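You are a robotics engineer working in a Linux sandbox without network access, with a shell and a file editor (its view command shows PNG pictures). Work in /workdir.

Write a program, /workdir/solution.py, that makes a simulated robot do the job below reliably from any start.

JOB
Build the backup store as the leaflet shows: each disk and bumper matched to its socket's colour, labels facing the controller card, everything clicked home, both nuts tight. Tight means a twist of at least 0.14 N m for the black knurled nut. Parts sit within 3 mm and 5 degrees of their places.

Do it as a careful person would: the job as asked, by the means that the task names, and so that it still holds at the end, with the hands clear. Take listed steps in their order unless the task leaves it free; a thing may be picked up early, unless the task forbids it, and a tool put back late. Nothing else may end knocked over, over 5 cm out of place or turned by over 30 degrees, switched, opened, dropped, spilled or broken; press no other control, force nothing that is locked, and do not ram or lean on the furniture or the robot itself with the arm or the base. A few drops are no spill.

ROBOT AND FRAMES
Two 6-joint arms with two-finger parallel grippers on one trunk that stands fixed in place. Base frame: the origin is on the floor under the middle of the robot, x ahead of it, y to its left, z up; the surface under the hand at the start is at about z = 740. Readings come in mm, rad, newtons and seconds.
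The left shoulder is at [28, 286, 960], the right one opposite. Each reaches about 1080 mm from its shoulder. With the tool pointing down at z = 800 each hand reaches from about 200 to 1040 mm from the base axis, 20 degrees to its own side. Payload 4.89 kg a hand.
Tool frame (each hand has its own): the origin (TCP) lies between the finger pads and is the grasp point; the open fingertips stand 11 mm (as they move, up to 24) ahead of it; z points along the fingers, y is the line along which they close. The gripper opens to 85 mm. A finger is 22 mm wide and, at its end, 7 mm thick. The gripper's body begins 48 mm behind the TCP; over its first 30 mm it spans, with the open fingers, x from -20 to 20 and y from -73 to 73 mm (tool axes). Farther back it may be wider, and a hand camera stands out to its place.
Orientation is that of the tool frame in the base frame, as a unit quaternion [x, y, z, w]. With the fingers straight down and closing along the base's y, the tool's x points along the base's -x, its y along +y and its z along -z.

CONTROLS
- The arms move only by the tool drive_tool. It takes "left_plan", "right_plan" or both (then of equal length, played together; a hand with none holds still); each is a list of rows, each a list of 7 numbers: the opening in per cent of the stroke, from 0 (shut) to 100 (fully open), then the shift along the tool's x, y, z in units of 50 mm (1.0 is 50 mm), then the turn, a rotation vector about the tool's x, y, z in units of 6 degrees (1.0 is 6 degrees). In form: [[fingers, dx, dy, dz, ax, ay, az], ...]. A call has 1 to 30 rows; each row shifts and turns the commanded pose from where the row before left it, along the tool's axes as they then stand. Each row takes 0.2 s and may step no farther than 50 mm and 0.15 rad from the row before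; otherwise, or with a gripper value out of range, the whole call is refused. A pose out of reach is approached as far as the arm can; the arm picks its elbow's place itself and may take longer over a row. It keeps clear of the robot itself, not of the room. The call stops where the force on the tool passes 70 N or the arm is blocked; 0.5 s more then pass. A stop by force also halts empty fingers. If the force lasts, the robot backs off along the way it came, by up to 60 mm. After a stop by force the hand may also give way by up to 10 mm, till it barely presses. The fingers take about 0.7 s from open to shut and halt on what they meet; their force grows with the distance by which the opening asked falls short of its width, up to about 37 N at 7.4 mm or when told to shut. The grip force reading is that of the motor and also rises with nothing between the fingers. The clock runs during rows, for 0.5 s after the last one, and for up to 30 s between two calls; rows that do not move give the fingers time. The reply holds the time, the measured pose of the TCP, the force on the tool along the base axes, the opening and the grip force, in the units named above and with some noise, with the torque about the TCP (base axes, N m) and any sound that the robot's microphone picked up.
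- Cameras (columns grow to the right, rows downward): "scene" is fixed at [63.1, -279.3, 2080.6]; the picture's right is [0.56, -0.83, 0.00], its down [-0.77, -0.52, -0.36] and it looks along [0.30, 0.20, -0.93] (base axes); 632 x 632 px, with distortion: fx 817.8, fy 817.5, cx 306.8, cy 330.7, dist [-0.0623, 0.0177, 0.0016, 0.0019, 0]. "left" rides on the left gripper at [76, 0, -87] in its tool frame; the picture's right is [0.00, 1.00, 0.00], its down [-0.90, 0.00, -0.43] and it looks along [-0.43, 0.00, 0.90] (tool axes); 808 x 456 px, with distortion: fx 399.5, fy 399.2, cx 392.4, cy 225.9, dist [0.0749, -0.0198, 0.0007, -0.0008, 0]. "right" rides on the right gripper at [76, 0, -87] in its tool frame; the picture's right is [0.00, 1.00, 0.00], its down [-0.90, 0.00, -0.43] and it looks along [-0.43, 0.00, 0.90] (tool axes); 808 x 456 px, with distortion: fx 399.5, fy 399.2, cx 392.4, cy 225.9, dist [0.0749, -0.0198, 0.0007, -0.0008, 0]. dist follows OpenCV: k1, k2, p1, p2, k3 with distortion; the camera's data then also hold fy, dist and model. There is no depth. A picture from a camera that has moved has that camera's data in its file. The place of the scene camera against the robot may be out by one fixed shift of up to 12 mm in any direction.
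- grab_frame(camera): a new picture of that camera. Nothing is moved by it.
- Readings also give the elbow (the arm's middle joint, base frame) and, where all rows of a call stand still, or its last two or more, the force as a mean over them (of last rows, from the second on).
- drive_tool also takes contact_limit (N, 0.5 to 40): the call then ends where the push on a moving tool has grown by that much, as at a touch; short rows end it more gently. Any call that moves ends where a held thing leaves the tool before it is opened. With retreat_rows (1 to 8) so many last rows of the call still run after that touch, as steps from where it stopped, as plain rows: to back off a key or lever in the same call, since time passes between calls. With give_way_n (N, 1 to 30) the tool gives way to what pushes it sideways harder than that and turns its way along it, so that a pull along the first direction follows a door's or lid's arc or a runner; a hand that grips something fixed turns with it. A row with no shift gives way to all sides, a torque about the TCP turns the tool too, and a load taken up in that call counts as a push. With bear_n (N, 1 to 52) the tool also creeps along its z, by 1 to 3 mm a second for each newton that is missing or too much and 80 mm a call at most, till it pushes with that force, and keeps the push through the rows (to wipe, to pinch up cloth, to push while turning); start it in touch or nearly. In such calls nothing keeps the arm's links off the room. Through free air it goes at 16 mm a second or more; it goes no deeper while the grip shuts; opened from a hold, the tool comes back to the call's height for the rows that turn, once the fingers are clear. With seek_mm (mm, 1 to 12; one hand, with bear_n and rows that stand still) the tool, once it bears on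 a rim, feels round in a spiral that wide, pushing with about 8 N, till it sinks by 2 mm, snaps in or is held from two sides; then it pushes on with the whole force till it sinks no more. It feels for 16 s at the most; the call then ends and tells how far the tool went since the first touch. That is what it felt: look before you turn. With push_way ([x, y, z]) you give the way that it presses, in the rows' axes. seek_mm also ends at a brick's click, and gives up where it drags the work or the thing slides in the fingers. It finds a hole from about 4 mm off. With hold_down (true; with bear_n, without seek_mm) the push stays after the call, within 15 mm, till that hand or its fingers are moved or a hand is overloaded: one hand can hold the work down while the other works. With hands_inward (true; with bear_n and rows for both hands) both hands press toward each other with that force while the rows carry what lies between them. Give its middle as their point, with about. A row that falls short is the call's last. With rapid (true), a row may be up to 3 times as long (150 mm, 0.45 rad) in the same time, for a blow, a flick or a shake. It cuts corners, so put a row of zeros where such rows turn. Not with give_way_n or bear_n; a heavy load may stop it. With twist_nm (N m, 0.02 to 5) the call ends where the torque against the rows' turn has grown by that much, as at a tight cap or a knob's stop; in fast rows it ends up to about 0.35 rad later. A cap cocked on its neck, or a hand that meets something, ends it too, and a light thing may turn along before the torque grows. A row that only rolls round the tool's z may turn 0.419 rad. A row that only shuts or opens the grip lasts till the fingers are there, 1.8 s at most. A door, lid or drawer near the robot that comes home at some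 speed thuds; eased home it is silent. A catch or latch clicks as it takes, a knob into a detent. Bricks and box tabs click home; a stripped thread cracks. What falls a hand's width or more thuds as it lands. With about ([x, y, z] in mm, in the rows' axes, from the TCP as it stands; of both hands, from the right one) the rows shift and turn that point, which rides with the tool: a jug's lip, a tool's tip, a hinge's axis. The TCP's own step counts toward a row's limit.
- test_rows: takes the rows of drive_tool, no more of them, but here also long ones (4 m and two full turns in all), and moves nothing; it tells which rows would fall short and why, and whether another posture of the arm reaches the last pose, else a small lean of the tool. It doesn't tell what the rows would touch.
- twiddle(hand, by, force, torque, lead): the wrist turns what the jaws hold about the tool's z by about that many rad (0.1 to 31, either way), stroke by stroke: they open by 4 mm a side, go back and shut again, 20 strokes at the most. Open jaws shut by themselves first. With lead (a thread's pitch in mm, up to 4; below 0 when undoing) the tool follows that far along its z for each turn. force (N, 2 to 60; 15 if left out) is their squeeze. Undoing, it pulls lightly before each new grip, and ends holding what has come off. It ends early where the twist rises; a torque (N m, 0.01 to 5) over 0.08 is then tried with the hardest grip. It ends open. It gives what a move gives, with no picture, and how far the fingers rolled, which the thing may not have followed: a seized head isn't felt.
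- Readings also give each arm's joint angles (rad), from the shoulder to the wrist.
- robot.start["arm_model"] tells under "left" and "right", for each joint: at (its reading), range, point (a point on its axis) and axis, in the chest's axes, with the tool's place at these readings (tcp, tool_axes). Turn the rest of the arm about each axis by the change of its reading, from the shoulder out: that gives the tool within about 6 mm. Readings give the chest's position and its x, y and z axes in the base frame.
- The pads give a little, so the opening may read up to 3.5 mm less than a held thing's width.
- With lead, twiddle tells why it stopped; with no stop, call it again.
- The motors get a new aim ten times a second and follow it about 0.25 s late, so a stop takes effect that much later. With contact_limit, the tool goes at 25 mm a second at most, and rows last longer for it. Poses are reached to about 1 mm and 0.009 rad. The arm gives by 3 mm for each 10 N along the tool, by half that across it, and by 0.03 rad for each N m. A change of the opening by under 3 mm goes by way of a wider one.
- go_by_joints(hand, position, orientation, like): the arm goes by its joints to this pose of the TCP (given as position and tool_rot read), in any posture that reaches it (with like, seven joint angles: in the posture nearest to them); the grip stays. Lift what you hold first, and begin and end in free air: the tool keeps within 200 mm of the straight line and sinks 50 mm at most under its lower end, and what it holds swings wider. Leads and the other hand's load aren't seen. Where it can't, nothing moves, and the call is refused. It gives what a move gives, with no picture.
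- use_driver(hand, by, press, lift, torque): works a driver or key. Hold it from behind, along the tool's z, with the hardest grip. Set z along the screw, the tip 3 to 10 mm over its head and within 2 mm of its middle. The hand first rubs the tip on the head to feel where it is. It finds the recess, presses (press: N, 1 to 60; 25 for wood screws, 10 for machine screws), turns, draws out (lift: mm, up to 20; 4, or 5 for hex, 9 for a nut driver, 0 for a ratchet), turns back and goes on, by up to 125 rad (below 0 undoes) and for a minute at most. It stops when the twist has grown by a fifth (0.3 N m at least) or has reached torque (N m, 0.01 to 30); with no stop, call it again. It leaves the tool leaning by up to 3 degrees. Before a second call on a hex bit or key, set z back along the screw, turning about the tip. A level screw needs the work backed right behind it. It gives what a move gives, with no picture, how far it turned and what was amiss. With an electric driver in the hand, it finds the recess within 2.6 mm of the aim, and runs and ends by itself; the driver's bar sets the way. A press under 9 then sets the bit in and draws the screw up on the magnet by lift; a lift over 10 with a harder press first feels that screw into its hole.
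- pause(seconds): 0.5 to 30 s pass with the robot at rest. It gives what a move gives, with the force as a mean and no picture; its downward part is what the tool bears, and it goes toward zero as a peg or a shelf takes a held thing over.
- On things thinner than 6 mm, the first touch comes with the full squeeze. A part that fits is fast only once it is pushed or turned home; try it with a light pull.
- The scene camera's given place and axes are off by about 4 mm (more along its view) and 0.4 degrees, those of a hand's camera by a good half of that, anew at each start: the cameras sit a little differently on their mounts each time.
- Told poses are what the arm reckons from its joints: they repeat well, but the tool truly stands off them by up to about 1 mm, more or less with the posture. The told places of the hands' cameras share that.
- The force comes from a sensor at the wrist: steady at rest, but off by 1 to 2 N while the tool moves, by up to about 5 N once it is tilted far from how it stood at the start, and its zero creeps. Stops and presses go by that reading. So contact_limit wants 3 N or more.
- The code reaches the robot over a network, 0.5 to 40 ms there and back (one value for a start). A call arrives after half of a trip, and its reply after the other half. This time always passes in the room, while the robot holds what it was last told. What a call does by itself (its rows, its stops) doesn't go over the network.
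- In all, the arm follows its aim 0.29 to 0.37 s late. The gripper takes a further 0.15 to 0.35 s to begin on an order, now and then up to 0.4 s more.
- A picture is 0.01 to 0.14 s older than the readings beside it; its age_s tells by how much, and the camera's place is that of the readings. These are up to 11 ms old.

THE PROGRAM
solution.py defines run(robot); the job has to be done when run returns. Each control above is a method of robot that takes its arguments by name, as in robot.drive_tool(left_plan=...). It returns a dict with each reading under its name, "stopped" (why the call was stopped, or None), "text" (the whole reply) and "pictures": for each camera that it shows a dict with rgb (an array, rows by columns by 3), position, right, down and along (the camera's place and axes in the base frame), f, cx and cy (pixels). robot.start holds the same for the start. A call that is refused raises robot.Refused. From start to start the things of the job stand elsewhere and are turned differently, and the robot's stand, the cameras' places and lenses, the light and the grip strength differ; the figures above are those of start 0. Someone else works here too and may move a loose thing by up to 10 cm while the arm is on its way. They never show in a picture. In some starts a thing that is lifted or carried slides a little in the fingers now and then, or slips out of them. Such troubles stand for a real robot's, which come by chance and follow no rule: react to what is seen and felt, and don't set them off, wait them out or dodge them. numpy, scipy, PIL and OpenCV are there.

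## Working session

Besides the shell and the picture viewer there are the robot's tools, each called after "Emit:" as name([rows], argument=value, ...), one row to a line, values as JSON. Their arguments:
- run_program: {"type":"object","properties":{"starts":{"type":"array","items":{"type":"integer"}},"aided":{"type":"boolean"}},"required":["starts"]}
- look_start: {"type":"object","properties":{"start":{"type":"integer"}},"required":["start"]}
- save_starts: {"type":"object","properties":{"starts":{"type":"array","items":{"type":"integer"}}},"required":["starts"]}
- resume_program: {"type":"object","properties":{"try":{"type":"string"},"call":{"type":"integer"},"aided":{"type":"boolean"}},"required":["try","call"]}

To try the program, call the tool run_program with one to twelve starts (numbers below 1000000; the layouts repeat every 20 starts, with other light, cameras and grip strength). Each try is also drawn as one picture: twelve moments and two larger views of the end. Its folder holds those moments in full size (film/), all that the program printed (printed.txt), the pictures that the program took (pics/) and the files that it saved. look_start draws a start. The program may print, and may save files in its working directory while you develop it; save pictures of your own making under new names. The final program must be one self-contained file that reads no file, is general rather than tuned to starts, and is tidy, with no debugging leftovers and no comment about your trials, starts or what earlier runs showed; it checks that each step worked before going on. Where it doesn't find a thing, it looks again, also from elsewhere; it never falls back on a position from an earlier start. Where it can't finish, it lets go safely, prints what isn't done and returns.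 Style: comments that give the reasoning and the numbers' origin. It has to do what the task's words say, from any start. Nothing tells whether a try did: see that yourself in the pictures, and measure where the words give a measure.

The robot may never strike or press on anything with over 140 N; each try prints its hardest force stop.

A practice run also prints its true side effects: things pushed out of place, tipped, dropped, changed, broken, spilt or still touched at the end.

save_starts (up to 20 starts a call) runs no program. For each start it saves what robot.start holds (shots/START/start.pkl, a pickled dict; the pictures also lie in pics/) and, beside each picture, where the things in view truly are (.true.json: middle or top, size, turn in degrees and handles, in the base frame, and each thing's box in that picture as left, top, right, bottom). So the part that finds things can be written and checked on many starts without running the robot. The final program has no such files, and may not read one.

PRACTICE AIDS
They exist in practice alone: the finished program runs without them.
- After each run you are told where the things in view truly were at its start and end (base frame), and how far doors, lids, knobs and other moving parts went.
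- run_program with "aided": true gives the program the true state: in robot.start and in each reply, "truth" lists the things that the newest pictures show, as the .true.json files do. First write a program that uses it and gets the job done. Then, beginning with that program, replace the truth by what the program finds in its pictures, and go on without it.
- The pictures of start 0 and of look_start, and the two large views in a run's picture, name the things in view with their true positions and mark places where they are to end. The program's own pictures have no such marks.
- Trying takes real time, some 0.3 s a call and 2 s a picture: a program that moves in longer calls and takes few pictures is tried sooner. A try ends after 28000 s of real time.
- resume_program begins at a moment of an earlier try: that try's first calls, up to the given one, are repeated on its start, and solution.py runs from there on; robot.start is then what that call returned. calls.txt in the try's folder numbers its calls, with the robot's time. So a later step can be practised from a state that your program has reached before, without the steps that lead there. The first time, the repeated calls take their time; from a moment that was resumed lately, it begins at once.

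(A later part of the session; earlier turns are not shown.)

```bash
cd /workdir && cat src/g_holds.py src/h_scene.py
```

```text
# ------------------------------------------------------------------ holds

def surface(boxes, spacing):
    """Points on the faces of boxes (x0, x1, y0, y1, z0, z1)."""
    points = []
    for box in np.reshape(boxes, (-1, 3, 2)):
        grid = np.array(list(itertools.product(*[np.linspace(a, b, int(np.ceil(abs(b - a) / spacing)) + 1)
                                                 for a, b in box])))
        points.append(grid[np.isclose(grid[:, :, None], box).any((1, 2))])
    return np.concatenate(points)


@functools.cache
def gripper_points(width, opening):
    """Points on the room that the gripper takes between these two openings, in the tool's frame.

    All but the pads is drawn 3 mm larger than it is, and the pads end 1.5 mm short of what they hold."""
    inner, outer, tip = width / 2 + 1.5, opening / 2, fingertip(width)
    wide = max(outer + 33, 64)
    side = np.r_[surface([-11, 11, inner, outer + 7, tip - 34, tip], 5.5),
                 surface([-11, 11, outer + 7, outer + 16, tip - 34, fingertip(opening) - 10], 7),
                 surface([-22, 22, inner, outer + 30, -45, tip - 34], 8)]
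    behind = np.r_[surface([-23, 23, -wide, wide, -78, -45], 9), surface([-42, 42, -45, 45, -170, -78], 15),
                   surface([55, 100, -28, 28, -115, -70], 12)]          # the body, the wrist and the camera
    return np.r_[side, side * [1, -1, 1], behind]


def clearance(points, bodies, enough=15.):
    """The least distance from points to the bench and to bodies, as far as it is under enough."""
    least = min(enough, points[:, 2].min() - BENCH_Z)
    for shape, T in bodies:
        if least < 0:
            break
        own = apply(inv(T), points)
        own = own[np.all((own > shape.bounds[0] - enough) & (own < shape.bounds[1] + enough), 1)]
        if len(own):
            least = min(least, shape.distance(own).min())
    return least


@dataclasses.dataclass(eq=False)
class Hold:
    """A way to hold a part: the tool's pose in the part's frame and the width held.

    pinch is the middle of what the pads cover, in the tool's frame; cost tells how poor a hold it is."""
    tool: np.ndarray
    width: float
    pinch: np.ndarray
    cost: float

    def opening(self, margin):
        return min(self.width + 2 * margin, STROKE)

    def points(self, margin):
        return gripper_points(self.width, self.opening(margin))


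def tip_places(box, axis, axes, face):
    """Where the fingertips may end, as (x, z) along the tool's axes, on a face given by points in those axes."""
    near, far = face[:, 2].min(), face[:, 2].max()
    places = [(face[face[:, 2] <= near + depth, 0].mean(), near + depth) for depth in (28, 22, 17, 14, 11.5, 9, 6, 4)
              if near + depth < far + 11]
    # On a part that lies flat a slanting finger has only its lower corner to use, which must stay off the bench.
    for floor, along in itertools.permutations({0, 1, 2} - {axis}):
        down, onward = axes[floor, 2], axes[along, 2]
        if np.ptp(box[floor]) < 16 and .3 < abs(down) < .95:
            for distance in (5, 11, np.ptp(box[along]) / 2):
                corner = box.mean(1)
                corner[floor] += np.sign(down) * (np.ptp(box[floor]) / 2 - 1.5)
                corner[along] += np.sign(onward) * (distance - np.ptp(box[along]) / 2)
                x, _, z = corner @ axes
                places.append((x - 11 * np.sign(down * axes[floor, 0]), z))
    return places


def holds_across(axis, box, cost=0.):
    """Holds on a box (x0, x1, y0, y1, z0, z1) of a part, closing along one axis, from all round and at several depths."""
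    box = np.reshape(box, (3, 2)).astype(float)
    closing, first, width = np.eye(3)[axis], np.eye(3)[1 if axis == 2 else 2], np.ptp(box[axis])
    points = np.array(list(itertools.product(*[[box[k].mean()] if k == axis else np.linspace(*box[k], 40)
                                               for k in range(3)])))
    narrow, long = np.sort(np.delete(np.ptp(box, axis=1), axis))
    holds = []
    for angle, sign in itertools.product(range(0, 360, 15), (1, -1)):
        along = -pose(turn=angle * closing)[:3, :3] @ first
        axes = np.array([np.cross(sign * closing, along), sign * closing, along]).T
        face = points @ axes
        for x, z in tip_places(box, axis, axes, face):
            covered = face[(np.abs(face[:, 0] - x) <= 11) & (face[:, 2] <= z) & (face[:, 2] > z - 34)]
            if len(covered):
                tcp, tool = np.array([x, face[0, 1], z - fingertip(width)]), np.eye(4)
                tool[:3, :3], tool[:3, 3] = axes, axes @ tcp
                # The longer the stretch that the pads cover, the farther the part may slide before it is lost;
                # the farther they are from the line of the push, the sooner it swings.
                stretch = len(covered) / len(face) * narrow * long / min(narrow, 22)
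                lever = norm((axes @ covered.mean(0) - box.mean(1))[:2])
                holds.append(Hold(tool, width, covered.mean(0) - tcp, cost + np.log(28 / stretch) + lever / 15))
    return holds


@dataclasses.dataclass(eq=False)
class Part:
    """A piece of the store: how it looks, how it may be held, where it belongs and where it is."""
    name: str
    shape: Shape
    foot: tuple                 # the place of its foot on the base
    rim: float                  # its guides begin this far above that
    holds: list
    stand: float = 0.           # the height at which it waits at first
    waiting: Shape = None       # how it looks there, if much of it is hidden
    turns: tuple = (0, 180)     # the turns about its z that leave it the same
    clicks: bool = True
    thread: float = 0.          # this last stretch of its way is not pushed but screwed
    stances: tuple = ((0, 0, 0), (0, 90, 0), (0, -90, 0))       # how it may be put down for a new hold, best first
    pose: np.ndarray = None     # None while it is not known, and in the hand
    last: np.ndarray = None     # where it was last known to be
    slot: np.ndarray = None     # its pose in the rack, if it came from one
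    seated: bool = False

    @property
    def seat(self):
        return shift(*self.foot)

    @property
    def middle(self):
        return apply(self.pose, self.shape.middle)

    def lose(self):
        self.pose, self.last = None, self.pose


def parts_in_order():
    """The parts in the order of the leaflet's steps. Holds after the first are for a part that has fallen."""
    colours = ('yellow', 'blue', 'green', 'red')
    # The backplane is held by its two middle sockets: beside the board there is no room between the guides.
    backplane = holds_across(0, (-18.5, 18.5, -21, 21, 1.6, 8.5)) + holds_across(1, (-52, 52, -21.9, 21.9, 0, 8.5), 2)
    wall = holds_across(1, (-9, 9, -5.9, 5.9, 8.5, 62)) + holds_across(2, (-58, 58, -5.9, 5.9, 0, 62), 1)
    fan = [hold for axis in (1, 2) for hold in holds_across(axis, (-7.6, 7.6, -34.8, 34.8, 0, 69.6), axis - 1)]
    mesh = holds_across(1, (-1.8, 1.8, -12, 12, 69, 88)) + holds_across(1, (-3, 3, -35.15, 35.15, 0, 69), 1)
    card = holds_across(1, (-.8, .8, -28.2, 28.2, 6, 80)) + holds_across(1, (-.8, 6.9, -21.15, 21.15, 63, 80), 1)
    disk = [hold for axis in (1, 0) for hold in holds_across(axis, (-4.8, 4.8, -35.15, 35.15, 0, 99.5), 1 - axis)]
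    bumper = [hold for axis in (1, 0) for hold in holds_across(axis, (-7.6, 7.6, -37.9, 37.9, 0, 13.7), 2 - 2 * axis)]
    bar = holds_across(1, (-30, 30, -6, 6, 18, 25.2)) + [
        hold for axis in (1, 2) for hold in holds_across(axis, (-30, 30, -22, 22, 0, 4.2), axis)]
    nut = holds_across(1, (-3, 3, -10.8, 10.8, 5.3, 17))
    # The backplane and the bar stand on no edge; from the slanting stances they tip over to lie upright.
    return [
        Part('backplane', BACKPLANE, (0, 0, 14), 3, backplane, stand=10, turns=(0,),
             stances=((0, 0, 0), (0, 70, 0), (0, -70, 0))),
        *[Part('wall', WALL, (0, y, PLATE), 5.3, wall) for y in (WALL_Y, -WALL_Y)],
        Part('fan', FAN, (FAN_X, 0, PLATE), 12.6, fan, RACK_FLOOR, turns=(0,), clicks=False),
        Part('filter', FILTER, (FILTER_X, 0, PLATE), 12.6, mesh, RACK_FLOOR, clicks=False),
        Part('card', CARD, (CARD_X, 0, 10.8), 10, card, RACK_FLOOR, turns=(0,),
             stances=((0, -90, 0), (0, 90, 0))),
        *[Part(colour + ' disk', disk_shape(colour), (SOCKET_X[colour], 0, 23), 51, disk, RACK_FLOOR,
               racked_disk_shape(colour), turns=(0,)) for colour in colours],
        *[Part(colour + ' bumper', bumper_shape(colour), (SOCKET_X[colour], 0, 117), 6, bumper) for colour in colours],
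        Part('bar', BAR, (0, 0, 131.5), POST_TOP - 131.5, bar, clicks=False,
             stances=((0, 0, 0), (30, 0, 0), (-30, 0, 0))),
        *[Part('nut', NUT, (x, 0, 135.5), POST_TOP - 135.5, nut, turns=tuple(range(0, 360, 45)), clicks=False,
               thread=4.5, stances=((0, 0, 0), (0, 90, 0))) for x in (-POST_X, POST_X)]]


# ------------------------------------------------------------------ what is where

UPRIGHT, TUMBLED = (2.5, 2.5, 0, 0, 0, 4), (4, 4, 4, 9, 9, 9)       # how far the tries of a search lie apart
# Marks for how well a part shows, as judged tells it.
SHOWS = .95                 # found: look-alikes stay under this
DOUBTFUL = .7               # enough where it is expected, or when nothing shows better
ABSENT = .35                # what bare bench or an empty seat stay under
STANCES = [pose(turn=turn) for turn in ((0, 0, 0), (0, 90, 0), (0, -90, 0), (90, 0, 0), (-90, 0, 0), (180, 0, 0))]


def grid_around(centre, radius, step):
    places = np.stack(np.meshgrid(*[np.arange(-radius, radius + 1, step)] * 2), -1).reshape(-1, 2)
    return places[norm(places) <= radius] + centre[:2]


def at_height(places, z):
    return np.c_[places, np.full(len(places), z)]


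def standing(shape, stance):
    """The pose in which a shape, turned so, rests at z = 0 with the middle of its hull over the origin."""
    return shift(*-apply(stance, shape.hull.mean(0))[:2], -apply(stance, shape.corners)[:, 2].min()) @ stance


def settled(shape, T, floor=BENCH_Z):
    """T set level if it is nearly so, and on the floor if it is nearly there: that is truer than any picture.

    The shape's middle, which is the best measured, stays put."""
    if not len(shape.boxes) and 20 < tilt_of(T) < 160:
        T = T @ spin(np.degrees(np.arctan2(T[2, 1], T[2, 0])))          # a round thing is given a level y
    up = max((T[:3, :3] @ stance[2, :3] for stance in STANCES), key=lambda axis: axis[2])
    if up[2] < np.cos(np.radians(4 if shape.length > 50 else 10)):
        return T
    T = nudged(T, np.r_[0, 0, 0, np.degrees(np.cross(up, (0, 0, 1)))], apply(T, shape.middle))
    gap = apply(T, shape.corners)[:, 2].min() - floor
    return shift(z=-gap) @ T if abs(gap) < 3 else T


def lying_tries(views, shape, stance, floors):
    """What search has to try for a shape that rests in this way on one of these points."""
    middles = floors + apply(standing(shape, stance), shape.hull.mean(0))
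    vote = votes(views, shape, middles)
    likeliest = np.argsort(-vote)[:15000]
    return (np.array([(spin(yaw) @ stance)[:3, :3] for yaw in range(0, 360, 15 if shape.length < 90 else 10)]),
            middles[likeliest[vote[likeliest] > 0]])


def tumbled_tries(views, shape, centre, radius):
    """What search has to try for a shape that leans on things: all turns, near the hearts of the clouds of its paints."""
    step = 6. if radius < 300 else 9.
    span = np.arange(-radius, radius, step)
    cells = np.stack(np.meshgrid(centre[0] + span, centre[1] + span, BENCH_Z + np.arange(3, 170, step)), -1)
    vote = np.reshape([votes(views, shape, row.reshape(-1, 3)) for row in cells], cells.shape[:3])
    cloud = ndimage.gaussian_filter(np.maximum(vote, 0) ** 2, shape.length / 7 / step, mode='constant')
    peak = (cloud == ndimage.maximum_filter(cloud, 5)) & (cloud > .25 * cloud.max())
    around = np.array(list(itertools.product(range(-2, 3), range(-2, 3), range(-3, 4)))) * min(shape.length / 12, 7)
    turns = Rotation.random(1500, 0).as_matrix()                        # some 12 degrees from any turn
    return [(turns, heart + around) for heart in cells[peak][np.argsort(-cloud[peak])[:4]]]


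def twins(shape):
    """The turns about its middle after which a shape fills about the same box."""
    size, turns = np.ptp(shape.bounds, axis=0), Rotation.create_group('O')
    return [nudged(np.eye(4), np.r_[0, 0, 0, turn.as_rotvec(degrees=True)], shape.middle) for turn in turns
            if np.abs(np.abs(turn.apply(size)) - size).max() < 5]


def judged(views, shape, T, sigma, others, frame=np.eye(4)):
    """A pose refined on the edges, and before it how well the shape shows there.

    That is the agreement of the colours plus the share of the edges found: over 1.2 for a part in plain sight."""
    fit = Fit(views, shape, T, sigma, others, (4, 2, 1.5), frame)
    return agreement(views, shape, fit.pose[None], 1000, others)[0] + fit.share, fit.pose


def best(candidates):
    return max(candidates, key=lambda candidate: candidate[0], default=(-1., None))


class Scene:
    """What is known of the bench: where it is bare, its outline, the leaflet, the base, the stands and the parts."""

    def __init__(self):
        self.parts = parts_in_order()
        self.bare, self.outline, self.base, self.stands, self.leaflet = None, None, None, [], []

    def place(self, part):
        return self.base @ part.seat if part.seated else part.pose

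    def bodies(self, without=None):
        return [(BASE, self.base)] + self.stands + [(part.shape, self.place(part)) for part in self.parts
                                                    if part is not without and self.place(part) is not None]

    def obstacles(self, without=None):
        return self.bodies(without) + self.leaflet

    def explain(self, views, part):
        """Set aside in these views all that known things other than the part account for."""
        for view in views:
            view.evidence = Evidence(view, self.obstacles(part))
        return views

    def in_seat(self, part, T):
        """Whether a part at the pose T stands in its guides, the right way round."""
        off = inv(self.base @ part.seat) @ T
        turned = 0 if part.thread else min(abs(wrap(yaw_of(off) - turn)) for turn in part.turns)
        return norm(off[:2, 3]) < 3 and -3 < off[2, 3] < part.rim - 2 and max(tilt_of(off), turned) < 7

    def find_base(self, views):
        """Search the views for the base, less what the seated parts cover of it. True if found."""
        covered = [('unknown', *apply(part.seat, part.shape.bounds).T.ravel() + (-4, 4, -4, 4, 0, 0))
                   for part in self.parts if part.seated]
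        shape, floors = far_base_shape(covered), at_height(grid_around(np.array([600., 0.]), 450, 8.), BENCH_Z)
        score, T = best(search(views, shape, [lying_tries(views, shape, STANCES[0], floors)], UPRIGHT, 4))
        if score > (.2 if covered else .5):
            self.base = T
        return self.base is T

    def follow_base(self, views, load=(), loose=1):
        """Refit the base with what is seated on it: it lies loose and creeps. False if it is not about where it was.

        The walls only hide things here: their dark ribs give poor edges."""
        riders = [part for part in self.parts if part.seated and part.shape is not WALL]
        others = [(part.shape, self.place(part)) for part in self.parts
                  if part not in riders and self.place(part) is not None]
        fit = Fit(views, BASE, settled(BASE, self.base), (1.2 * loose, 1.2 * loose, .4, .03, .03, .4 * loose),
                  others + list(load), (12, 6, 3, 1.5)[loose == 1:], riders=[(part.shape, part.seat) for part in riders])
        if fit.share > .35:
            self.base = fit.pose
        return fit.share > .35

    def map_bench(self, views):
        """The bench's outline, and the room that the leaflet takes: it hides the bench from some 200 mm behind the base."""
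        self.bare = bare_bench(views)
        self.outline = cv2.convexHull(self.bare.astype(np.float32))[:, 0]
        x, y = (self.bare - self.base[:2, 3]).T
        rows = np.unique(y[np.abs(y) < 120])
        slope, far = theilslopes([x[(y == row) & (x < 350)].max(initial=0) for row in rows], rows, method='joint')[:2]
        foot = shift(*self.base[:2, 3] + (far, 0), BENCH_Z) @ spin(-np.degrees(np.arctan(slope)))
        x, y, _ = apply(inv(foot), at_height(self.bare, 0)).T
        beside = np.r_[y[(x > 25) & (x < 60) & (np.abs(y) > 60)], -400, 400]
        slab = Shape(blunt=[('unknown', 0, 200, beside[beside < 0].max(), beside[beside > 0].min(), -100, 320)])
        self.leaflet = [(slab, foot @ pose(turn=(0, 25, 0)))]               # it leans back by some 30 degrees

    def open_spots(self, part):
        """A few places where a part can be put down: well within reach, and with much bare bench around."""
        places = self.bare[(np.abs(self.bare[:, 0] - 500) < 200) & (np.abs(self.bare[:, 1]) < 450)]
        bare = KDTree(self.bare).query_ball_point(places, 70, return_length=True) / 240     # 240 places fill 70 mm
        gaps = [shape.distance(apply(inv(T), at_height(places, BENCH_Z + 8))) for shape, T in self.obstacles(part)]
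        merit, spots = np.minimum(np.min(gaps, 0), 110) + 150 * np.minimum(bare, .97), []
        for _ in range(3):
            spots.append(shift(*places[merit.argmax()], BENCH_Z))
            merit[norm(places - places[merit.argmax()]) < 150] = 0
        return spots

    def either_way(self, views, part, T, lead=0.):
        """T, or T turned end for end if the views favour that by more than lead."""
        both = [T, T @ spin(180)]
        scores = [agreement(views, part.shape, S[None], 2000, self.bodies(part))[0] for S in both]
        return both[int(len(part.turns) == 1 and scores[1] > scores[0] + lead)]

    def right_way(self, views, part, T):
        """Of T and its twins, the one that the views favour. Edges count by number: a plain side explains less."""
        shape, others = part.shape, self.bodies(part)
        fits = [Fit(views, shape, T @ twin, (1.5, 1.5, 1.5, 2, 2, 2), others, (4, 2, 1.5)) for twin in twins(shape)]
        most = max(fit.expected for fit in fits) + 10
        return best([(agreement(views, shape, fit.pose[None], 2000, others)[0] + (fit.found - fit.expected / 2) / most,
                      fit.pose) for fit in fits])[1]

    def measure(self, views, part, T, sigma, shape=None):
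        """Refine a part's pose by its colours, then by its edges. Returns how well it shows and the pose."""
        others, shape = self.bodies(part), shape or part.shape
        return judged(views, shape, climb(views, shape, T, sigma, others=others)[1], np.maximum(sigma, .3), others)

    def on_bench(self, centre, radius, step):
        places = grid_around(centre, radius, step)
        return places[inside_by(self.outline, places) > -25]        # the bench has a rim of another colour

    def find(self, part, views):
        """Search the views for a part that stands as at the start, under no other known thing. True if found."""
        shape, floor = part.waiting or part.shape, BENCH_Z + part.stand
        places = self.on_bench(self.base[:3, 3], 620, 8. if shape is BAR else 4.)
        for other, T in self.obstacles(part):
            if other not in dict(self.stands) or not part.stand:
                own = apply(inv(T), at_height(places, BENCH_Z + 8))
                places = places[~np.all((own > other.bounds[0] - 3) & (own < other.bounds[1] + 3), 1)]
        found = search(views, shape, [lying_tries(views, shape, STANCES[0], at_height(places, floor))], UPRIGHT, 8,
                       self.bodies(part))
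        shows, T = best([self.measure(views, part, T, (1, 1, .3, 1, 1, 1), shape)
                         for score, T in found[:5] if score > found[0][0] - .25])
        if shows > SHOWS:
            part.pose = settled(shape, T, floor)
        return shows > SHOWS

    def find_all(self, views):
        """Search for every part; the plainest first, which rule out places for the rest."""
        for kind in ('backplane', 'disk', 'filter', 'fan', 'bar', 'bumper', 'wall', 'card', 'nut'):
            some = [part for part in self.parts if part.name.endswith(kind)]
            found = [part.pose for part in some if self.find(part, views)]
            stand = dict(disk=DISK_RACK, filter=FAN_RACK, backplane=BLOCK).get(kind)
            if stand and len(found) == len(some):
                self.stands.append((stand, shift(*np.mean(found, 0)[:2, 3], BENCH_Z) @ spin(yaw_of(found[0]))))
        for part in self.parts:
            if part.pose is not None:
                part.pose = self.either_way(views, part, part.pose)

    def sightings(self, part, views, centre, radius):
        """Poses in which the views may show a part that has been moved or has fallen, the likeliest first."""
        shape, others = part.shape, self.obstacles(part)
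        self.explain(views, part)
        sky = np.r_[centre[:2], 1e5]
        rays = unit(at_height(self.on_bench(centre, radius, 8. if shape is BAR else 4.), BENCH_Z) - sky)
        floors = sky + rays * cast(others, sky, rays)[0][:, None]
        tries = [lying_tries(views, shape, stance, floors) for stance in STANCES]
        found = search(views, shape, tries + tumbled_tries(views, shape, centre, radius), TUMBLED, 12, others)
        # A part that slips over its slot or its seat mostly drops into it.
        guesses = [T for _, T in found[:6]] + [T for T in (part.slot, self.base @ part.seat) if T is not None]
        seen = sorted((self.measure(views, part, T, (1, 1, 1, 2, 2, 2)) for T in guesses), key=lambda s: -s[0])
        poses = []
        for shows, T in seen:
            if shows > .5 and all(norm(apply(T, shape.middle) - apply(S, shape.middle)) > 10 for S in poses):
                poses.append(T)
        return poses
```

```bash
cd /workdir && cat src/i_arms.py 
```

```text
# ------------------------------------------------------------------ moving among the things

LEAN_LIMIT = 62.            # two such leans turn a part by over a right angle, and the wrist stays off its singular pose
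APPROACH = 40.              # the open hand comes and goes this far along its fingers: more than the deepest hold


@dataclasses.dataclass
class Plan:
    """How a part gets from pick, its present pose, to put: a pose in the base's frame, in its seat or aside."""
    part: Part
    hand: Hand
    hold: Hold
    pick: np.ndarray
    put: np.ndarray
    seats: bool
    margin: float               # the fingers' room on each side as they come
    gripped: np.ndarray         # the part's pose in the tool's frame, as it was taken or has slid since
    held: np.ndarray            # that pose as the latest picture refines it
    may_swing: bool             # whether its weight or a push may have turned it between the pads

    @property
    def rim(self):
        return self.part.rim if self.seats else RACK_RIM

    @property
    def holding(self):
        """Whether the fingers stand at the part's width; they may read up to 3.5 mm less."""
        return -3.5 < self.hand.opening - self.hold.width < 2 and self.hand.aim < self.hold.width

    def check(self):
        if not self.holding:
            raise Trouble('it slipped out of the fingers')


def room(hand, tool, points, bodies):
    """The least gap, up to 15 mm, from other things to points that ride with the tool or to the wrist's housings."""
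    return min(clearance(apply(tool, points), bodies), clearance(hand.joints(tool), bodies, 80) - 65)


def strain(hand, tool):
    """How poorly a pose suits a hand: inf where it leans too far or is out of reach."""
    lean = lean_of(tool)
    if lean > LEAN_LIMIT:
        return np.inf
    slack, wrist = min(hand.slack(tool), hand.slack(shift(z=90) @ tool)), abs(hand.wrist(tool))
    if slack < 4 or wrist > WRIST_LIMIT:
        return np.inf
    across = max(0., -hand.side * tool[1, 3])           # how far it works on the other hand's side
    return (lean / 35) ** 2 + max(0., 1 - slack / 70) + .2 * (wrist / WRIST_LIMIT) ** 4 + across / 600


class Arms:
    """Both arms, moved with the scene in mind. One works while the other stands aside."""

    def __init__(self, robot, scene):
        self.scene = scene
        self.hands = [Hand(robot, 'left'), Hand(robot, 'right')]

    def nearest(self, place):
        return min(self.hands, key=lambda hand: norm(hand.shoulder - place))

    def park(self, hand):
        aside = shift(400, hand.side * 480, 1130) @ DOWN
        if norm(hand.position - aside[:3, 3]) > 20:
            self.travel(hand, aside)

    def use(self, hand):
        self.park(self.hands[hand is self.hands[0]])

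    def crossing(self, hand, target, plan):
        """The lowest way across to a target that passes all known things by 12 mm: its two ends."""
        if self.scene.outline is None:
            return [raised(T, max(T[2, 3], 1100)) for T in (hand.goal, target)]        # over the leaflet's top
        points, sag, lowest = gripper_points(hand.opening // 1, max(hand.aim, hand.opening) // 1), [], BENCH_Z + 120
        if plan:
            load = apply(plan.held, np.r_[plan.part.shape.corners, plan.part.shape.skin[0][:300]])
            sag, lowest = [shift(z=-25)], BENCH_Z                       # the load may slide down in the fingers
        bodies = self.scene.obstacles(plan and plan.part)
        for z in np.arange(max(lowest, min(hand.goal[2, 3], target[2, 3])), 1150, 15):
            ends = [raised(T, max(T[2, 3], z)) for T in (hand.goal, target)]
            if all(room(hand, T, points, bodies) > 12 and all(clearance(apply(S @ T, load), bodies) > 8 for S in sag)
                   for T in ends[:1] + hand.path(*ends, 20)):
                return ends
        return [raised(T, max(T[2, 3], 1050)) for T in (hand.goal, target)]

    def travel(self, hand, target, plan=None):
        """Go up, across and down to a target; with a plan, carrying its part."""
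        stops = [hand.goal, *self.crossing(hand, target, plan), target]
        stops = [T for before, T in zip(stops, stops[1:]) if not np.allclose(before, T)] or [target]
        arrived = hand.go(*stops, speed=25. if plan else ROW_MM)
        if plan:
            plan.check()
        if not arrived:
            raise Trouble('the way was cut short: %s' % hand.stopped)

    def look_at(self, hand, target, distance, yaw=0., lean=25.5):
        """A view of a place from at least this distance, farther where the hand would be in something's way."""
        self.use(hand)
        hand.aim = STROKE
        for distance in np.arange(distance, distance + 200, 20):
            tool = hand.viewpoint(target, distance, yaw, lean)
            if self.scene.outline is None or room(hand, tool, gripper_points(0, STROKE), self.scene.obstacles()) > 14:
                break
        self.travel(hand, tool)
        hand.move(hand.goal)                # a picture is older than the pose told with it, so the hand must be still
        return hand.look()

    def fits(self, part, hand, hold, T, margin):
        """Whether the open fingers can come to and leave a part at the pose T, and can lift or lower it."""
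        tool, points, bodies = T @ hold.tool, hold.points(margin), self.scene.obstacles(part)
        return (all(room(hand, tool @ shift(z=-back), points, bodies + [(part.shape, T)]) > .7
                    for back in np.linspace(0, APPROACH, 4))
                and all(room(hand, shift(z=up) @ tool, points, bodies) > .7 for up in (15, 30, 60)))

    def plan(self, part, start, places, hands, seats=False):
        """The least strained plan that takes a part from start to one of the places and touches nothing, or None."""
        picks, options = [start @ spin(turn) for turn in part.turns if turn < 180], []
        for hand, hold in itertools.product(hands, part.holds):
            if seats and part.thread and lean_of(hold.tool) > 1:
                continue                    # the wrist has to turn about the nut's axis
            before = [strain(hand, T @ hold.tool) for T in picks]
            after = [strain(hand, T @ hold.tool) for T in places] if min(before) < np.inf else []
            for (i, first), (j, second) in itertools.product(enumerate(before), enumerate(after)):
                if first + second < np.inf:
                    turn = abs(hand.wrist(picks[i] @ hold.tool) - hand.wrist(places[j] @ hold.tool))
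                    options.append((hold.cost + first + second + turn / 500, hand, hold, i, j))

        @functools.cache
        def fits(hand, hold, number, margin):
            return self.fits(part, hand, hold, (picks + places)[number], margin)

        for _, hand, hold, i, j in sorted(options, key=lambda option: option[0]):
            if fits(hand, hold, i, 4) and fits(hand, hold, len(picks) + j, 3.5):
                return Plan(part, hand, hold, picks[i], inv(self.scene.base) @ places[j], seats,
                            7 if fits(hand, hold, i, 7) else 4, inv(hold.tool), inv(hold.tool), tilt_of(start) > 10)
        return None

    def to_seat(self, part, start, hands):
        return self.plan(part, start, [self.scene.base @ part.seat @ spin(turn) for turn in part.turns], hands, True)

    def rests(self, part):
        """Groups of poses in which a part can be put down, best first: in its slot, then in each stance in the open."""
        if part.slot is not None:
            yield [part.slot @ spin(turn) for turn in (0, 180)]
        spots = self.scene.open_spots(part)
        for stance, spot in itertools.product(part.stances, spots):
            yield [spot @ spin(yaw) @ standing(part.shape, pose(turn=stance)) for yaw in range(0, 360, 30)]

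    def choose(self, part, first):
        """A plan that seats the part, with the hand named first if that will do; else one that frees a better hold."""
        plan = self.to_seat(part, part.pose, first) or self.to_seat(part, part.pose, self.hands)
        if plan:
            return plan
        for places in self.rests(part):
            some = self.plan(part, part.pose, places, self.hands)
            if some:
                onward = self.plan(part, part.pose, [T for T in places if self.to_seat(part, T, self.hands)], self.hands)
                if onward:
                    return onward
                if not plan and places[0][2, :3] @ part.pose[2, :3] < .8:
                    plan = some             # no seat is in reach from there yet, but it lies another way
        if not plan:
            part.lose()
            raise Trouble('there is no way to take hold of it')
        return plan

    def aside(self, plan):
        """Change a plan so that its part, held as it is, is put down."""
        part, hand, hold = plan.part, plan.hand, plan.hold
        place = next((T for places in self.rests(part) for T in places
                      if strain(hand, T @ hold.tool) < np.inf and self.fits(part, hand, hold, T, 3.5)), plan.pick)
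        plan.put, plan.seats = inv(self.scene.base) @ place, False
```

```bash
cd /workdir && cat src/j_job.py; cat dev/rec.py dev/mk.sh dev/lg.sh
```

```text
# ------------------------------------------------------------------ the job

TIGHT = .2                  # N m: the 0.14 that is asked for, and room for the wrist sensor's error
TOUCH = 5.                  # N: clear of the force reading's error of 1 to 2 N, and too little to shift the base
PULL = 12.                  # N: a snapped part comes out at about 8; what holds harder is stuck
ATTEMPTS = 9                # for each part; setting a fallen one upright takes up to three


class Job:
    def __init__(self, robot):
        self.scene = Scene()
        self.arms = Arms(robot, self.scene)
        self.base_astray = False

    # ---- finding things

    def find_base(self):
        """Look down on the bench from more and more places till the base shows."""
        views = []
        for hand, sights in zip(self.arms.hands * 2, (((540, 110), (620, -60)), ((480, -150), (700, -100)),
                                                      ((400, 0), (760, 200)), ((420, -300), (800, 0)))):
            views += [self.arms.look_at(hand, (x, y, BENCH_Z), 540, 0, 14) for x, y in sights]
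            if self.scene.find_base(views):
                return
        raise Trouble('the base is not to be seen')

    def find_base_again(self):
        """The base has been shifted; it will not have been turned end for end."""
        scene, before = self.scene, self.scene.base
        self.find_base()
        if abs(wrap(yaw_of(scene.base) - yaw_of(before))) > 90:
            scene.base = scene.base @ spin(180)
        views = self.circle(scene.base[:3, 3] + (0, 0, 40), 330, (-70, 0, 70))
        if not (scene.follow_base(views, loose=4) and scene.follow_base(views)):
            scene.base = before
            raise Trouble('the base does not show clearly')
        self.base_astray = False

    def circle(self, place, distance, yaws, lean=25.5):
        """Views of a place from several sides, in the order that turns the nearer hand's wrist least."""
        hand = self.arms.nearest(place)
        yaws = sorted(yaws, key=lambda yaw: hand.wrist(hand.viewpoint(place, distance, yaw, lean)))
        return [self.arms.look_at(hand, place, distance, yaw, lean) for yaw in yaws]

    def sweep(self, hand, turn=0):
        """Views of the base from three sides, then of the hand's own half of the bench."""
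        side, middle = hand.side, self.scene.base[:3, 3]
        sights = (((0, 0), 300, -70, 25), ((0, -60), 300, 0, 15), ((0, 0), 300, 70, 25), ((0, 170), 380, 0, 20),
                  ((20, 330), 460, 0, 15), ((-20, 220), 430, -90, 30))
        return [self.arms.look_at(hand, middle + (x, side * y, 5), distance, side * (yaw + turn), lean)
                for (x, y), distance, yaw, lean in sights]

    def survey(self):
        """Find the base, learn from it how each camera really sits on its hand, and find the parts."""
        self.find_base()
        views = []
        for hand in self.arms.hands:
            some = self.sweep(hand)
            # From afar the base looks the same end for end; its guides tell which way round it lies.
            fits = [calibrate(some[:4], self.scene.base @ spin(turn), MOUNT) for turn in (0, 180)]
            self.scene.base, hand.mount, share = max(fits, key=lambda fit: fit[2])
            if share < .6:
                raise Trouble('the base does not show clearly to the %s camera' % hand.name)
            for view in some:
                view.camera = view.tool @ hand.mount
            views += some
        self.scene.map_bench(views)
        self.scene.find_all(views)

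    def examine(self, part, T):
        """Look closely from all four sides at what may be a part. Returns how well it shows and its pose."""
        shape, part.pose = part.shape, T
        x, y, _ = T[:3, np.ptp(shape.bounds, axis=0).argmax()]
        views = self.circle(part.middle, 170 + shape.length / 2, np.degrees(np.arctan2(y, x)) + (0, 90, 180, 270), 38)
        part.pose = None
        self.scene.explain(views, part)
        T = self.scene.right_way(views, part, self.scene.measure(views, part, T, (2, 2, 2, 3, 3, 3))[1])
        shows, T = judged(views, shape, T, (1, 1, 1, 1, 1, 1), self.scene.bodies(part))
        return shows, settled(shape, T)

    def search_for(self, part, turn):
        """Look for a part around where it last was, then all over the bench; turn varies the viewpoints."""
        scene, seen = self.scene, []
        for near in [True] * (part.last is not None) + [False]:
            centre = np.r_[(part.last if near else scene.base)[:2, 3], BENCH_Z]
            views = (self.circle(centre, 400, turn + np.array([-135, -45, 45, 135]), 30) if near
                     else [view for hand in self.arms.hands for view in self.sweep(hand, turn)])
            for T in scene.sightings(part, views, centre, 250 if near else 620)[:3]:
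                seen.append(self.examine(part, T))
                if seen[-1][0] > SHOWS:
                    part.pose = seen[-1][1]
                    return
        if best(seen)[0] < DOUBTFUL:
            raise Trouble('it is not to be seen')
        part.pose = best(seen)[1]

    def inspect(self, plan):
        """Measure a part from close by: across the way that it will be held, then along it."""
        part, hand = plan.part, plan.hand
        top = np.r_[part.middle[:2], apply(part.pose, part.shape.corners)[:, 2].max() - 10]
        along = heading(plan.pick @ plan.hold.tool)
        across = min((along - 90, along + 90), key=lambda yaw: abs(hand.wrist(hand.viewpoint(top, 200, yaw))))
        views = [self.arms.look_at(hand, top, distance, yaw) for distance, yaw in ((215, across), (190, along))]
        # What stands in a rack may lean a little.
        level = np.abs(part.pose[2, :3]).max() > .9999 and not (part.stand == RACK_FLOOR and tilt_of(part.pose) < 10)
        self.scene.explain(views, part)
        shows, T = self.scene.measure(views, part, part.pose, (2, 2, .3, .3, .3, 2) if level else (2, 2, .5, 1, 1, 2))
        if shows < DOUBTFUL:
            part.lose()
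            raise Trouble('it is no longer where it was')
        part.pose = self.scene.either_way(views, part, settled(part.shape, T) if level else T, .05)

    # ---- handling

    def take(self, plan):
        """Close the fingers on the part."""
        part, hand, tool = plan.part, plan.hand, plan.pick @ plan.hold.tool
        self.arms.use(hand)
        hand.aim = plan.hold.opening(plan.margin)
        self.arms.travel(hand, tool @ shift(z=-APPROACH))
        part.lose()
        if not (hand.move(tool, contact_limit=TOUCH) and hand.settle(tool, contact_limit=TOUCH)):
            raise Trouble('the fingers met something on their way to it')
        # It may have been moved since the last look, and closing on a corner would knock it over.
        views = self.scene.explain([hand.look()], part)
        if judged(views, part.shape, plan.pick, (.7, .7, .5, .3, .3, .5), self.scene.bodies(part))[0] < ABSENT:
            raise Trouble('it is not between the fingers')
        hand.grip(plan.hold.width - 12)                 # the squeeze is full from 7.4 mm short of the width
        if not plan.holding:
            raise Trouble('the fingers did not close on it')
        if part.slot is None and part.stand == RACK_FLOOR and abs(plan.pick[2, 3] - BENCH_Z - RACK_FLOOR) < 3:
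            part.slot = plan.pick

    def lift(self, plan, height):
        """Draw the held part straight up."""
        free = plan.hand.move(shift(z=height) @ plan.hand.goal, contact_limit=PULL)
        plan.check()
        if not free:
            raise Trouble('it is stuck')

    def let_go(self, plan):
        hand = plan.hand
        hand.grip(max(plan.hold.opening(3.5), hand.opening))
        hand.move(hand.goal @ shift(z=-APPROACH), contact_limit=PULL)

    def watch_hold(self, plan, view):
        """Correct where the part is taken to lie in the fingers.

        One picture cannot tell a shift along the line of sight, so only what can really happen is tried: it stays
        put, slides down, or swings about the pinch. More tries always match a little better, so they need a lead."""
        shape, others = plan.part.shape, self.scene.bodies(plan.part)
        down = unit(-view.tool[2, :3] * (1, 0, 1))

        def moved(slide, swing):
            return view.tool @ nudged(plan.gripped, np.r_[slide * down, 0, swing, 0], plan.hold.pinch)

        def tried(guess, lead, give=.5):
            shows, T = judged([view], shape, guess, (.6, .3, .6, .3, give, .3), others, view.tool)
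            return shows - lead, inv(view.tool) @ T, lead

        tries = [tried(moved(slide, 0), .1 * (slide > 0)) for slide in np.arange(0, 28, 2.5)]
        if plan.may_swing:
            poses = np.array([moved(slide, swing) for slide in range(-10, 21, 2) for swing in range(-60, 61, 3)])
            tries += [tried(T, .15, 1.5) for T in poses[np.argsort(-agreement([view], shape, poses, 500))[:10]]]
        _, plan.held, lead = best(tries)
        if lead:
            plan.gripped = plan.held

    def over(self, plan, height):
        """The tool's pose that has the part this high over where it is to go."""
        return shift(z=height) @ self.scene.base @ plan.put @ inv(plan.held)

    def gap(self, plan):
        return plan.hand.tool[2, 3] - self.over(plan, 0)[2, 3]

    def line_up(self, plan):
        """Bring the part just over its guides, with it and the base measured in the same pictures."""
        part, hand = plan.part, plan.hand
        self.arms.travel(hand, self.over(plan, plan.rim + 30), plan)
        for height in (plan.rim + 30, plan.rim + 4):
            if hand.move(self.over(plan, height), contact_limit=TOUCH):
                hand.settle(self.over(plan, height), contact_limit=TOUCH)
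            plan.check()
            views = self.scene.explain([hand.look()], part)
            self.watch_hold(plan, views[0])
            if plan.seats and norm(turn_of(plan.held @ plan.hold.tool)) > (4 if part.thread else 15):
                raise Trouble('it has swung in the fingers')
            if plan.seats and not self.scene.follow_base(views, [(part.shape, hand.tool @ plan.held)]):
                self.base_astray = True
                raise Trouble('the base is no longer where it was')
        hand.settle(self.over(plan, plan.rim + 3), contact_limit=TOUCH)

    def lower(self, plan, rest, seek):
        """Lower the part till it bears, which should be at the height rest; if higher, feel round for its guides.

        True if it bears at about that height."""
        hand = plan.hand
        if hand.move(shift(z=rest - 6 - self.gap(plan)) @ hand.goal, contact_limit=TOUCH) and not hand.clicked:
            return False
        if plan.holding and not hand.clicked and self.gap(plan) > rest + 2.2:
            hand.drive([hand.goal] * 3, bear_n=12, seek_mm=seek, push_way=(-hand.goal[2, :3]).tolist())
            hand.goal = hand.tool.copy()
        return abs(self.gap(plan) - rest) < (3.5 if plan.part.clicks else 2.4)

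    def push(self, plan, seek, lodged):
        """Set the part in its seat and press it home. True when it is; one that fell in may have clicked then."""
        part, hand = plan.part, plan.hand
        idle, hand.clicked = hand.force[2], False
        if not self.lower(plan, part.thread, seek):
            return False
        # The arm gives 3 mm for each 10 N; from 29 N on the part would slide in the fingers.
        for _ in range(5):
            if hand.clicked or part.thread or not plan.holding or hand.force[2] - idle > (18 if part.clicks else 12):
                break
            hand.drive([shift(z=-2) @ hand.goal] * 2)
        hand.drive([raised(hand.goal, hand.position[2] - 1)] * 2)
        return hand.clicked or plan.holding and (not part.clicks or lodged and self.gap(plan) < 1.2)

    def tighten(self, plan):
        """Run a nut down its M5 thread, 0.8 mm a turn. True if the twist rises with the nut down on the bar.

        Else it is screwed off again and held for a new start."""
        hand = plan.hand
        if 'rose to the torque' in hand.twiddle(.8, torque=TIGHT) and abs(self.gap(plan)) < 2.5:
            return True
        hand.twiddle(-.8)
        hand.grip(plan.hold.width - 12)
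        return False

    def confirm(self, plan):
        """Look at a part that has been let go in its seat, and at the base, which may have crept under the push."""
        part, hand, scene = plan.part, plan.hand, self.scene
        part.pose = scene.base @ plan.put
        views = [self.arms.look_at(hand, part.middle, 200 + part.shape.middle[2], heading(hand.goal))]
        scene.follow_base(views)
        scene.explain(views, part)
        if judged(views, part.shape, scene.base @ plan.put, (.5,) * 6, scene.bodies(part))[0] < ABSENT:
            part.lose()
            raise Trouble('it does not show in its seat')
        part.seated = True

    def seat(self, plan):
        """Take the held part to its seat and make it fast. One that has fallen into it is only pushed."""
        part = plan.part
        lodged = self.scene.in_seat(part, plan.pick)
        if lodged:
            plan.put = part.seat @ spin(yaw_of(inv(self.scene.base) @ plan.pick))
        else:
            self.lift(plan, 25)
        for seek in (2, 3, 4):
            if not lodged:
                self.line_up(plan)
            if (lodged and part.thread or self.push(plan, seek, lodged)) and (not part.thread or self.tighten(plan)):
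                return
            plan.check()
            lodged, plan.may_swing = False, True
            self.lift(plan, max(plan.rim + 15 - self.gap(plan), 15))
        raise Trouble('it does not go home')

    def set_down(self, plan):
        """Put the held part down where its plan says."""
        self.lift(plan, 25)
        self.line_up(plan)
        self.lower(plan, 0, 3)
        plan.check()
        plan.part.pose = self.scene.base @ plan.put

    def abandon(self, plan):
        """After a failure: put the part aside if it is still held, else note where it was lost."""
        hand = plan.hand
        if plan.holding:
            try:
                self.arms.aside(plan)
                self.set_down(plan)
            except Trouble:
                if plan.holding:
                    hand.move(raised(hand.goal, BENCH_Z), contact_limit=TOUCH)
            plan.part.pose = None
        plan.part.last = hand.tool @ plan.held

    def attempt(self, part, number):
        """One try at a part: it is seated, or put down so that the next try can seat it."""
        if self.base_astray:
            self.find_base_again()
        if part.pose is None:
            self.search_for(part, 35 * (number % 3 - 1))
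        plan = self.arms.choose(part, self.arms.hands)
        self.inspect(plan)
        plan = self.arms.choose(part, [plan.hand])
        try:
            self.take(plan)
            self.seat(plan) if plan.seats else self.set_down(plan)
        except Trouble:
            self.abandon(plan)
            raise
        finally:
            self.let_go(plan)
        if plan.seats:
            self.confirm(plan)

    def build(self):
        """Seat the parts in order; each rests on those before it, so the first that fails ends the job."""
        self.survey()
        for part in self.scene.parts:
            for number in range(ATTEMPTS):
                try:
                    self.attempt(part, number)
                except Trouble as trouble:
                    print('%s: %s' % (part.name, trouble))
                if part.seated:
                    break
            else:
                return


def run(robot):
    job = Job(robot)
    for step in (job.build, *[functools.partial(job.arms.park, hand) for hand in job.arms.hands]):
        try:
            step()
        except Trouble as trouble:
            print('Stopped: %s' % trouble)
    left = [part.name for part in job.scene.parts if not part.seated]
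    print('Not done: ' + ', '.join(left) if left else 'The store is built.')


# ---- development only: log and save what the hands see
import pickle as _pk, time as _time, traceback as _tb, builtins as _bi
np.set_printoptions(precision=2, suppress=True, linewidth=200)
_N, TAG, _LOG, TRUTH, _JOB, _QUIET = [0], [''], open('log.txt', 'w'), [[]], [None], [0]
def log(*a):
    _bi.print(*a, file=_LOG); _LOG.flush()
def print(*a):
    log('PRINT', *a); _bi.print(*a)
def P(T):
    return 'None' if T is None else '(%s / %s)' % (','.join('%.1f' % q for q in T[:3, 3]), ','.join('%.1f' % q for q in turn_of(T)))
class Spy:
    def __init__(self, robot): self.r = robot; self.start = robot.start; self.Refused = robot.Refused; self.n = 0
    def __getattr__(self, name):
        def call(**k):
            self.n += 1; reply = getattr(self.r, name)(**k)
            if name == 'grab_frame': TRUTH[0] = reply.get('truth', [])
            return reply
        return call
def true_of(part, near):
    c = [t for t in TRUTH[0] if part.name.split()[0] in t['name'] and part.name.split()[-1] in t['name'] and 'rack' not in t['name'] and 'block' not in t['name']]
    return min(c, key=lambda t: norm(np.array(t['centre']) - near)) if c else None
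def true_err(part, T):
    m = apply(T, part.shape.middle); t = true_of(part, m)
    return 'true %s dyaw %.0f tilt %s' % ((np.array(t['centre']) - m).round(1), (t['yaw'] - yaw_of(T) + 90) % 180 - 90, t['tilt']) if t else 'true -'
def wrapm(cls, name):
    def deco(f):
        old = getattr(cls, name)
        setattr(cls, name, lambda *a, **k: f(old, *a, **k))
    return deco
def state():
    sc = _JOB[0].scene
    return dict(base=sc.base, outline=sc.outline, parts=[(p.name, p.pose, p.seated, p.last) for p in sc.parts], slots=[p.slot for p in sc.parts], bare=None if sc.bare is None else sc.bare.astype('f4'),
                stands=[([DISK_RACK, FAN_RACK, BLOCK].index(s), T) for s, T in sc.stands], leaflet=[(s.bounds, T) for s, T in sc.leaflet],
                mounts=[h.mount for h in _JOB[0].arms.hands], goals=[h.goal for h in _JOB[0].arms.hands], aims=[h.aim for h in _JOB[0].arms.hands])
_PLAN = [None]
@wrapm(Hand, 'look')
def _(old, self):
    v = old(self); _N[0] += 1; v.name = '%03d_%s_%s' % (_N[0], self.name[0], TAG[0].replace(' ', '-'))
    pl = _PLAN[0]
    _pk.dump(dict(rgb=v.raw, told=v.told, tool=v.tool, camera=v.camera, hand=v.hand, opening=v.opening, focal=v.focal, centre=v.centre, dist=v.dist, truth=TRUTH[0], state=state(),
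                  plan=pl and dict(part=_JOB[0].scene.parts.index(pl.part), held=pl.held, nominal=inv(pl.hold.tool), gripped=pl.gripped, pinch=pl.hold.pinch, width=pl.hold.width, may_swing=pl.may_swing, pick=pl.pick, put=pl.put)), open(v.name + '.view', 'wb'))
    log('  look', v.name, 'call', self.robot.n)
    return v
@wrapm(Hand, 'note')
def _(old, self, reply):
    old(self, reply)
    extra = [l for l in reply['text'].split('\n') if not l.startswith(('left', 'right', 'chest', 'time'))]
    e = inv(getattr(self, 'goal', self.tool)) @ self.tool
    f = lambda v, n=1: ','.join('%.*f' % (n, q) for q in v)
    log(' %.0f %s %s h%.0f e%s/%s F%s M%s w%.1f q%.0f %s' % (reply['time'], self.name[0], f(self.tool[:3, 3]), heading(self.tool), f(self.tool[:3, :3] @ e[:3, 3]), f(turn_of(e)), f(self.force, 0), f(reply[self.name + '_moment'], 2), self.opening, reply[self.name + '_finger_force'], ' | '.join(extra).replace("the force on the tool changed by as much as was asked; the commanded pose now lies on the row's line, as far along as the tool got", 'TOUCH').replace('; the commanded pose is now the measured one', '')))
_judged, _J = judged, []
def judged(*a, **k):
    r = _judged(*a, **k); _J.append(r); return r
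def tagged(name):
    @wrapm(Job, name)
    def _(old, self, x=None, *a, **k):
        part = getattr(x, 'part', x); before = TAG[0]
        if isinstance(x, Plan): _PLAN[0] = x
        TAG[0] = (part.name + '_' if isinstance(part, Part) else '') + name.replace('_', ''); _J.clear(); t0 = _time.process_time()
        if name == 'attempt': log('==', part.name, 'call', self.robot.n); _pk.dump(state(), open('state_%04d.pk' % self.robot.n, 'wb'))
        try: r = old(self, *([] if x is None else [x]), *a, **k); return r
        finally:
            TAG[0] = before
            if name == 'survey': log('SURVEY cpu %.0f' % (_time.process_time() - t0), 'missing', [p.name for p in self.scene.parts if p.pose is None], 'base', P(self.scene.base), [P(inv(MOUNT) @ h.mount) for h in self.arms.hands])
            if name == 'inspect': log('INSPECT', part.name, ['%.2f' % j[0] for j in _J], 'moved', P(inv(x.pick) @ part.pose) if part.pose is not None else '', true_err(part, part.pose if part.pose is not None else x.pick))
            if name == 'take': log('TAKE', part.name, x.hand.name, 'seats' if x.seats else 'RELAY', 'w%.0f cost %.1f lean %.0f m%d' % (x.hold.width, x.hold.cost, lean_of(x.pick @ x.hold.tool), x.margin), ['%.2f' % j[0] for j in _J], 'opening %.1f' % x.hand.opening)
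            if name == 'search_for': log('SEARCH cpu %.0f' % (_time.process_time() - t0), part.name, P(part.pose), true_err(part, part.pose) if part.pose is not None else true_of(part, np.zeros(3)))
            if name == 'examine' and _J: log('EXAMINE %.2f' % _J[-1][0], P(_J[-1][1]), 'tilt %.0f' % tilt_of(_J[-1][1]), true_err(part, _J[-1][1]))
            if name == 'confirm': S = self.scene.base @ x.put; log('CONFIRM', part.name, ['%.2f %s' % (j[0], P(inv(S) @ j[1])) for j in _J], true_err(part, S), part.seated)
for _n in ('survey', 'search_for', 'examine', 'inspect', 'take', 'line_up', 'confirm', 'set_down', 'attempt'): tagged(_n)
@wrapm(Job, 'watch_hold')
def _(old, self, plan, view):
    _J.clear(); g = plan.gripped; old(self, plan, view)
    log('HOLD', plan.part.name, 'same' if g is plan.gripped else 'MOVED', P(plan.held @ plan.hold.tool), '%.2f slid %.2f swung %.2f' % (_J[0][0], max(j[0] for j in _J[2:12]), max([j[0] for j in _J[12:]] or [0])), true_err(plan.part, view.tool @ plan.held))
_F = []
@wrapm(Fit, '__init__')
def _(old, self, *a, **k):
    old(self, *a, **k); _F[:] = [self]
@wrapm(Scene, 'follow_base')
def _(old, self, *a, **k):
    B = self.base; r = old(self, *a, **k); log('BASE %.2f' % _F[0].share, P(inv(B) @ self.base)); return r
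@wrapm(Scene, 'sightings')
def _(old, self, part, *a):
    _J.clear(); t0 = _time.process_time(); r = old(self, part, *a)
    log('SIGHT cpu %.0f' % (_time.process_time() - t0), ['%.2f' % j[0] for j in _J], [true_err(part, T) for T in r[:2]], true_of(part, np.zeros(3))); return r
@wrapm(Arms, 'choose')
def _(old, self, *a):
    t0 = _time.process_time()
    try: return old(self, *a)
    finally:
        if _time.process_time() - t0 > 3: log('CHOOSE cpu %.0f' % (_time.process_time() - t0))
@wrapm(Hand, 'drive')
def _(old, self, poses, **k):
    if 'seek_mm' in k: log('SEEK at gap %.1f' % _JOB[0].gap(_PLAN[0]))
    return old(self, poses, **k)
@wrapm(Job, 'push')
def _(old, self, plan, *a):
    r = old(self, plan, *a); log('PUSH', plan.part.name, r, 'gap %.1f' % self.gap(plan), 'click' * plan.hand.clicked); return r
@wrapm(Job, 'tighten')
def _(old, self, plan):
    r = old(self, plan); log('TIGHTEN', r, 'gap %.1f' % self.gap(plan)); return r
@wrapm(Job, '__init__')
def _(old, self, robot):
    _JOB[0] = self; old(self, Spy(robot))
_run = run
def run(robot):
    try: _run(robot)
    except Exception:
        print(_tb.format_exc())
    log('END cpu %.0f' % _time.process_time())
#!/bin/bash
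# mk.sh [extra.py] : development build
cd /workdir; cat src/[a-z]_*.py dev/rec.py "$@" > solution.py; python3 -m py_compile solution.py
#!/bin/bash
# lg.sh run : the log without plain moves
grep -E '^[A-Z=]|heard|stopped|Trace' /workdir/runs/$1/log.txt | grep -v '^ .*TOUCH$' | cut -c1-${2:-170}
```

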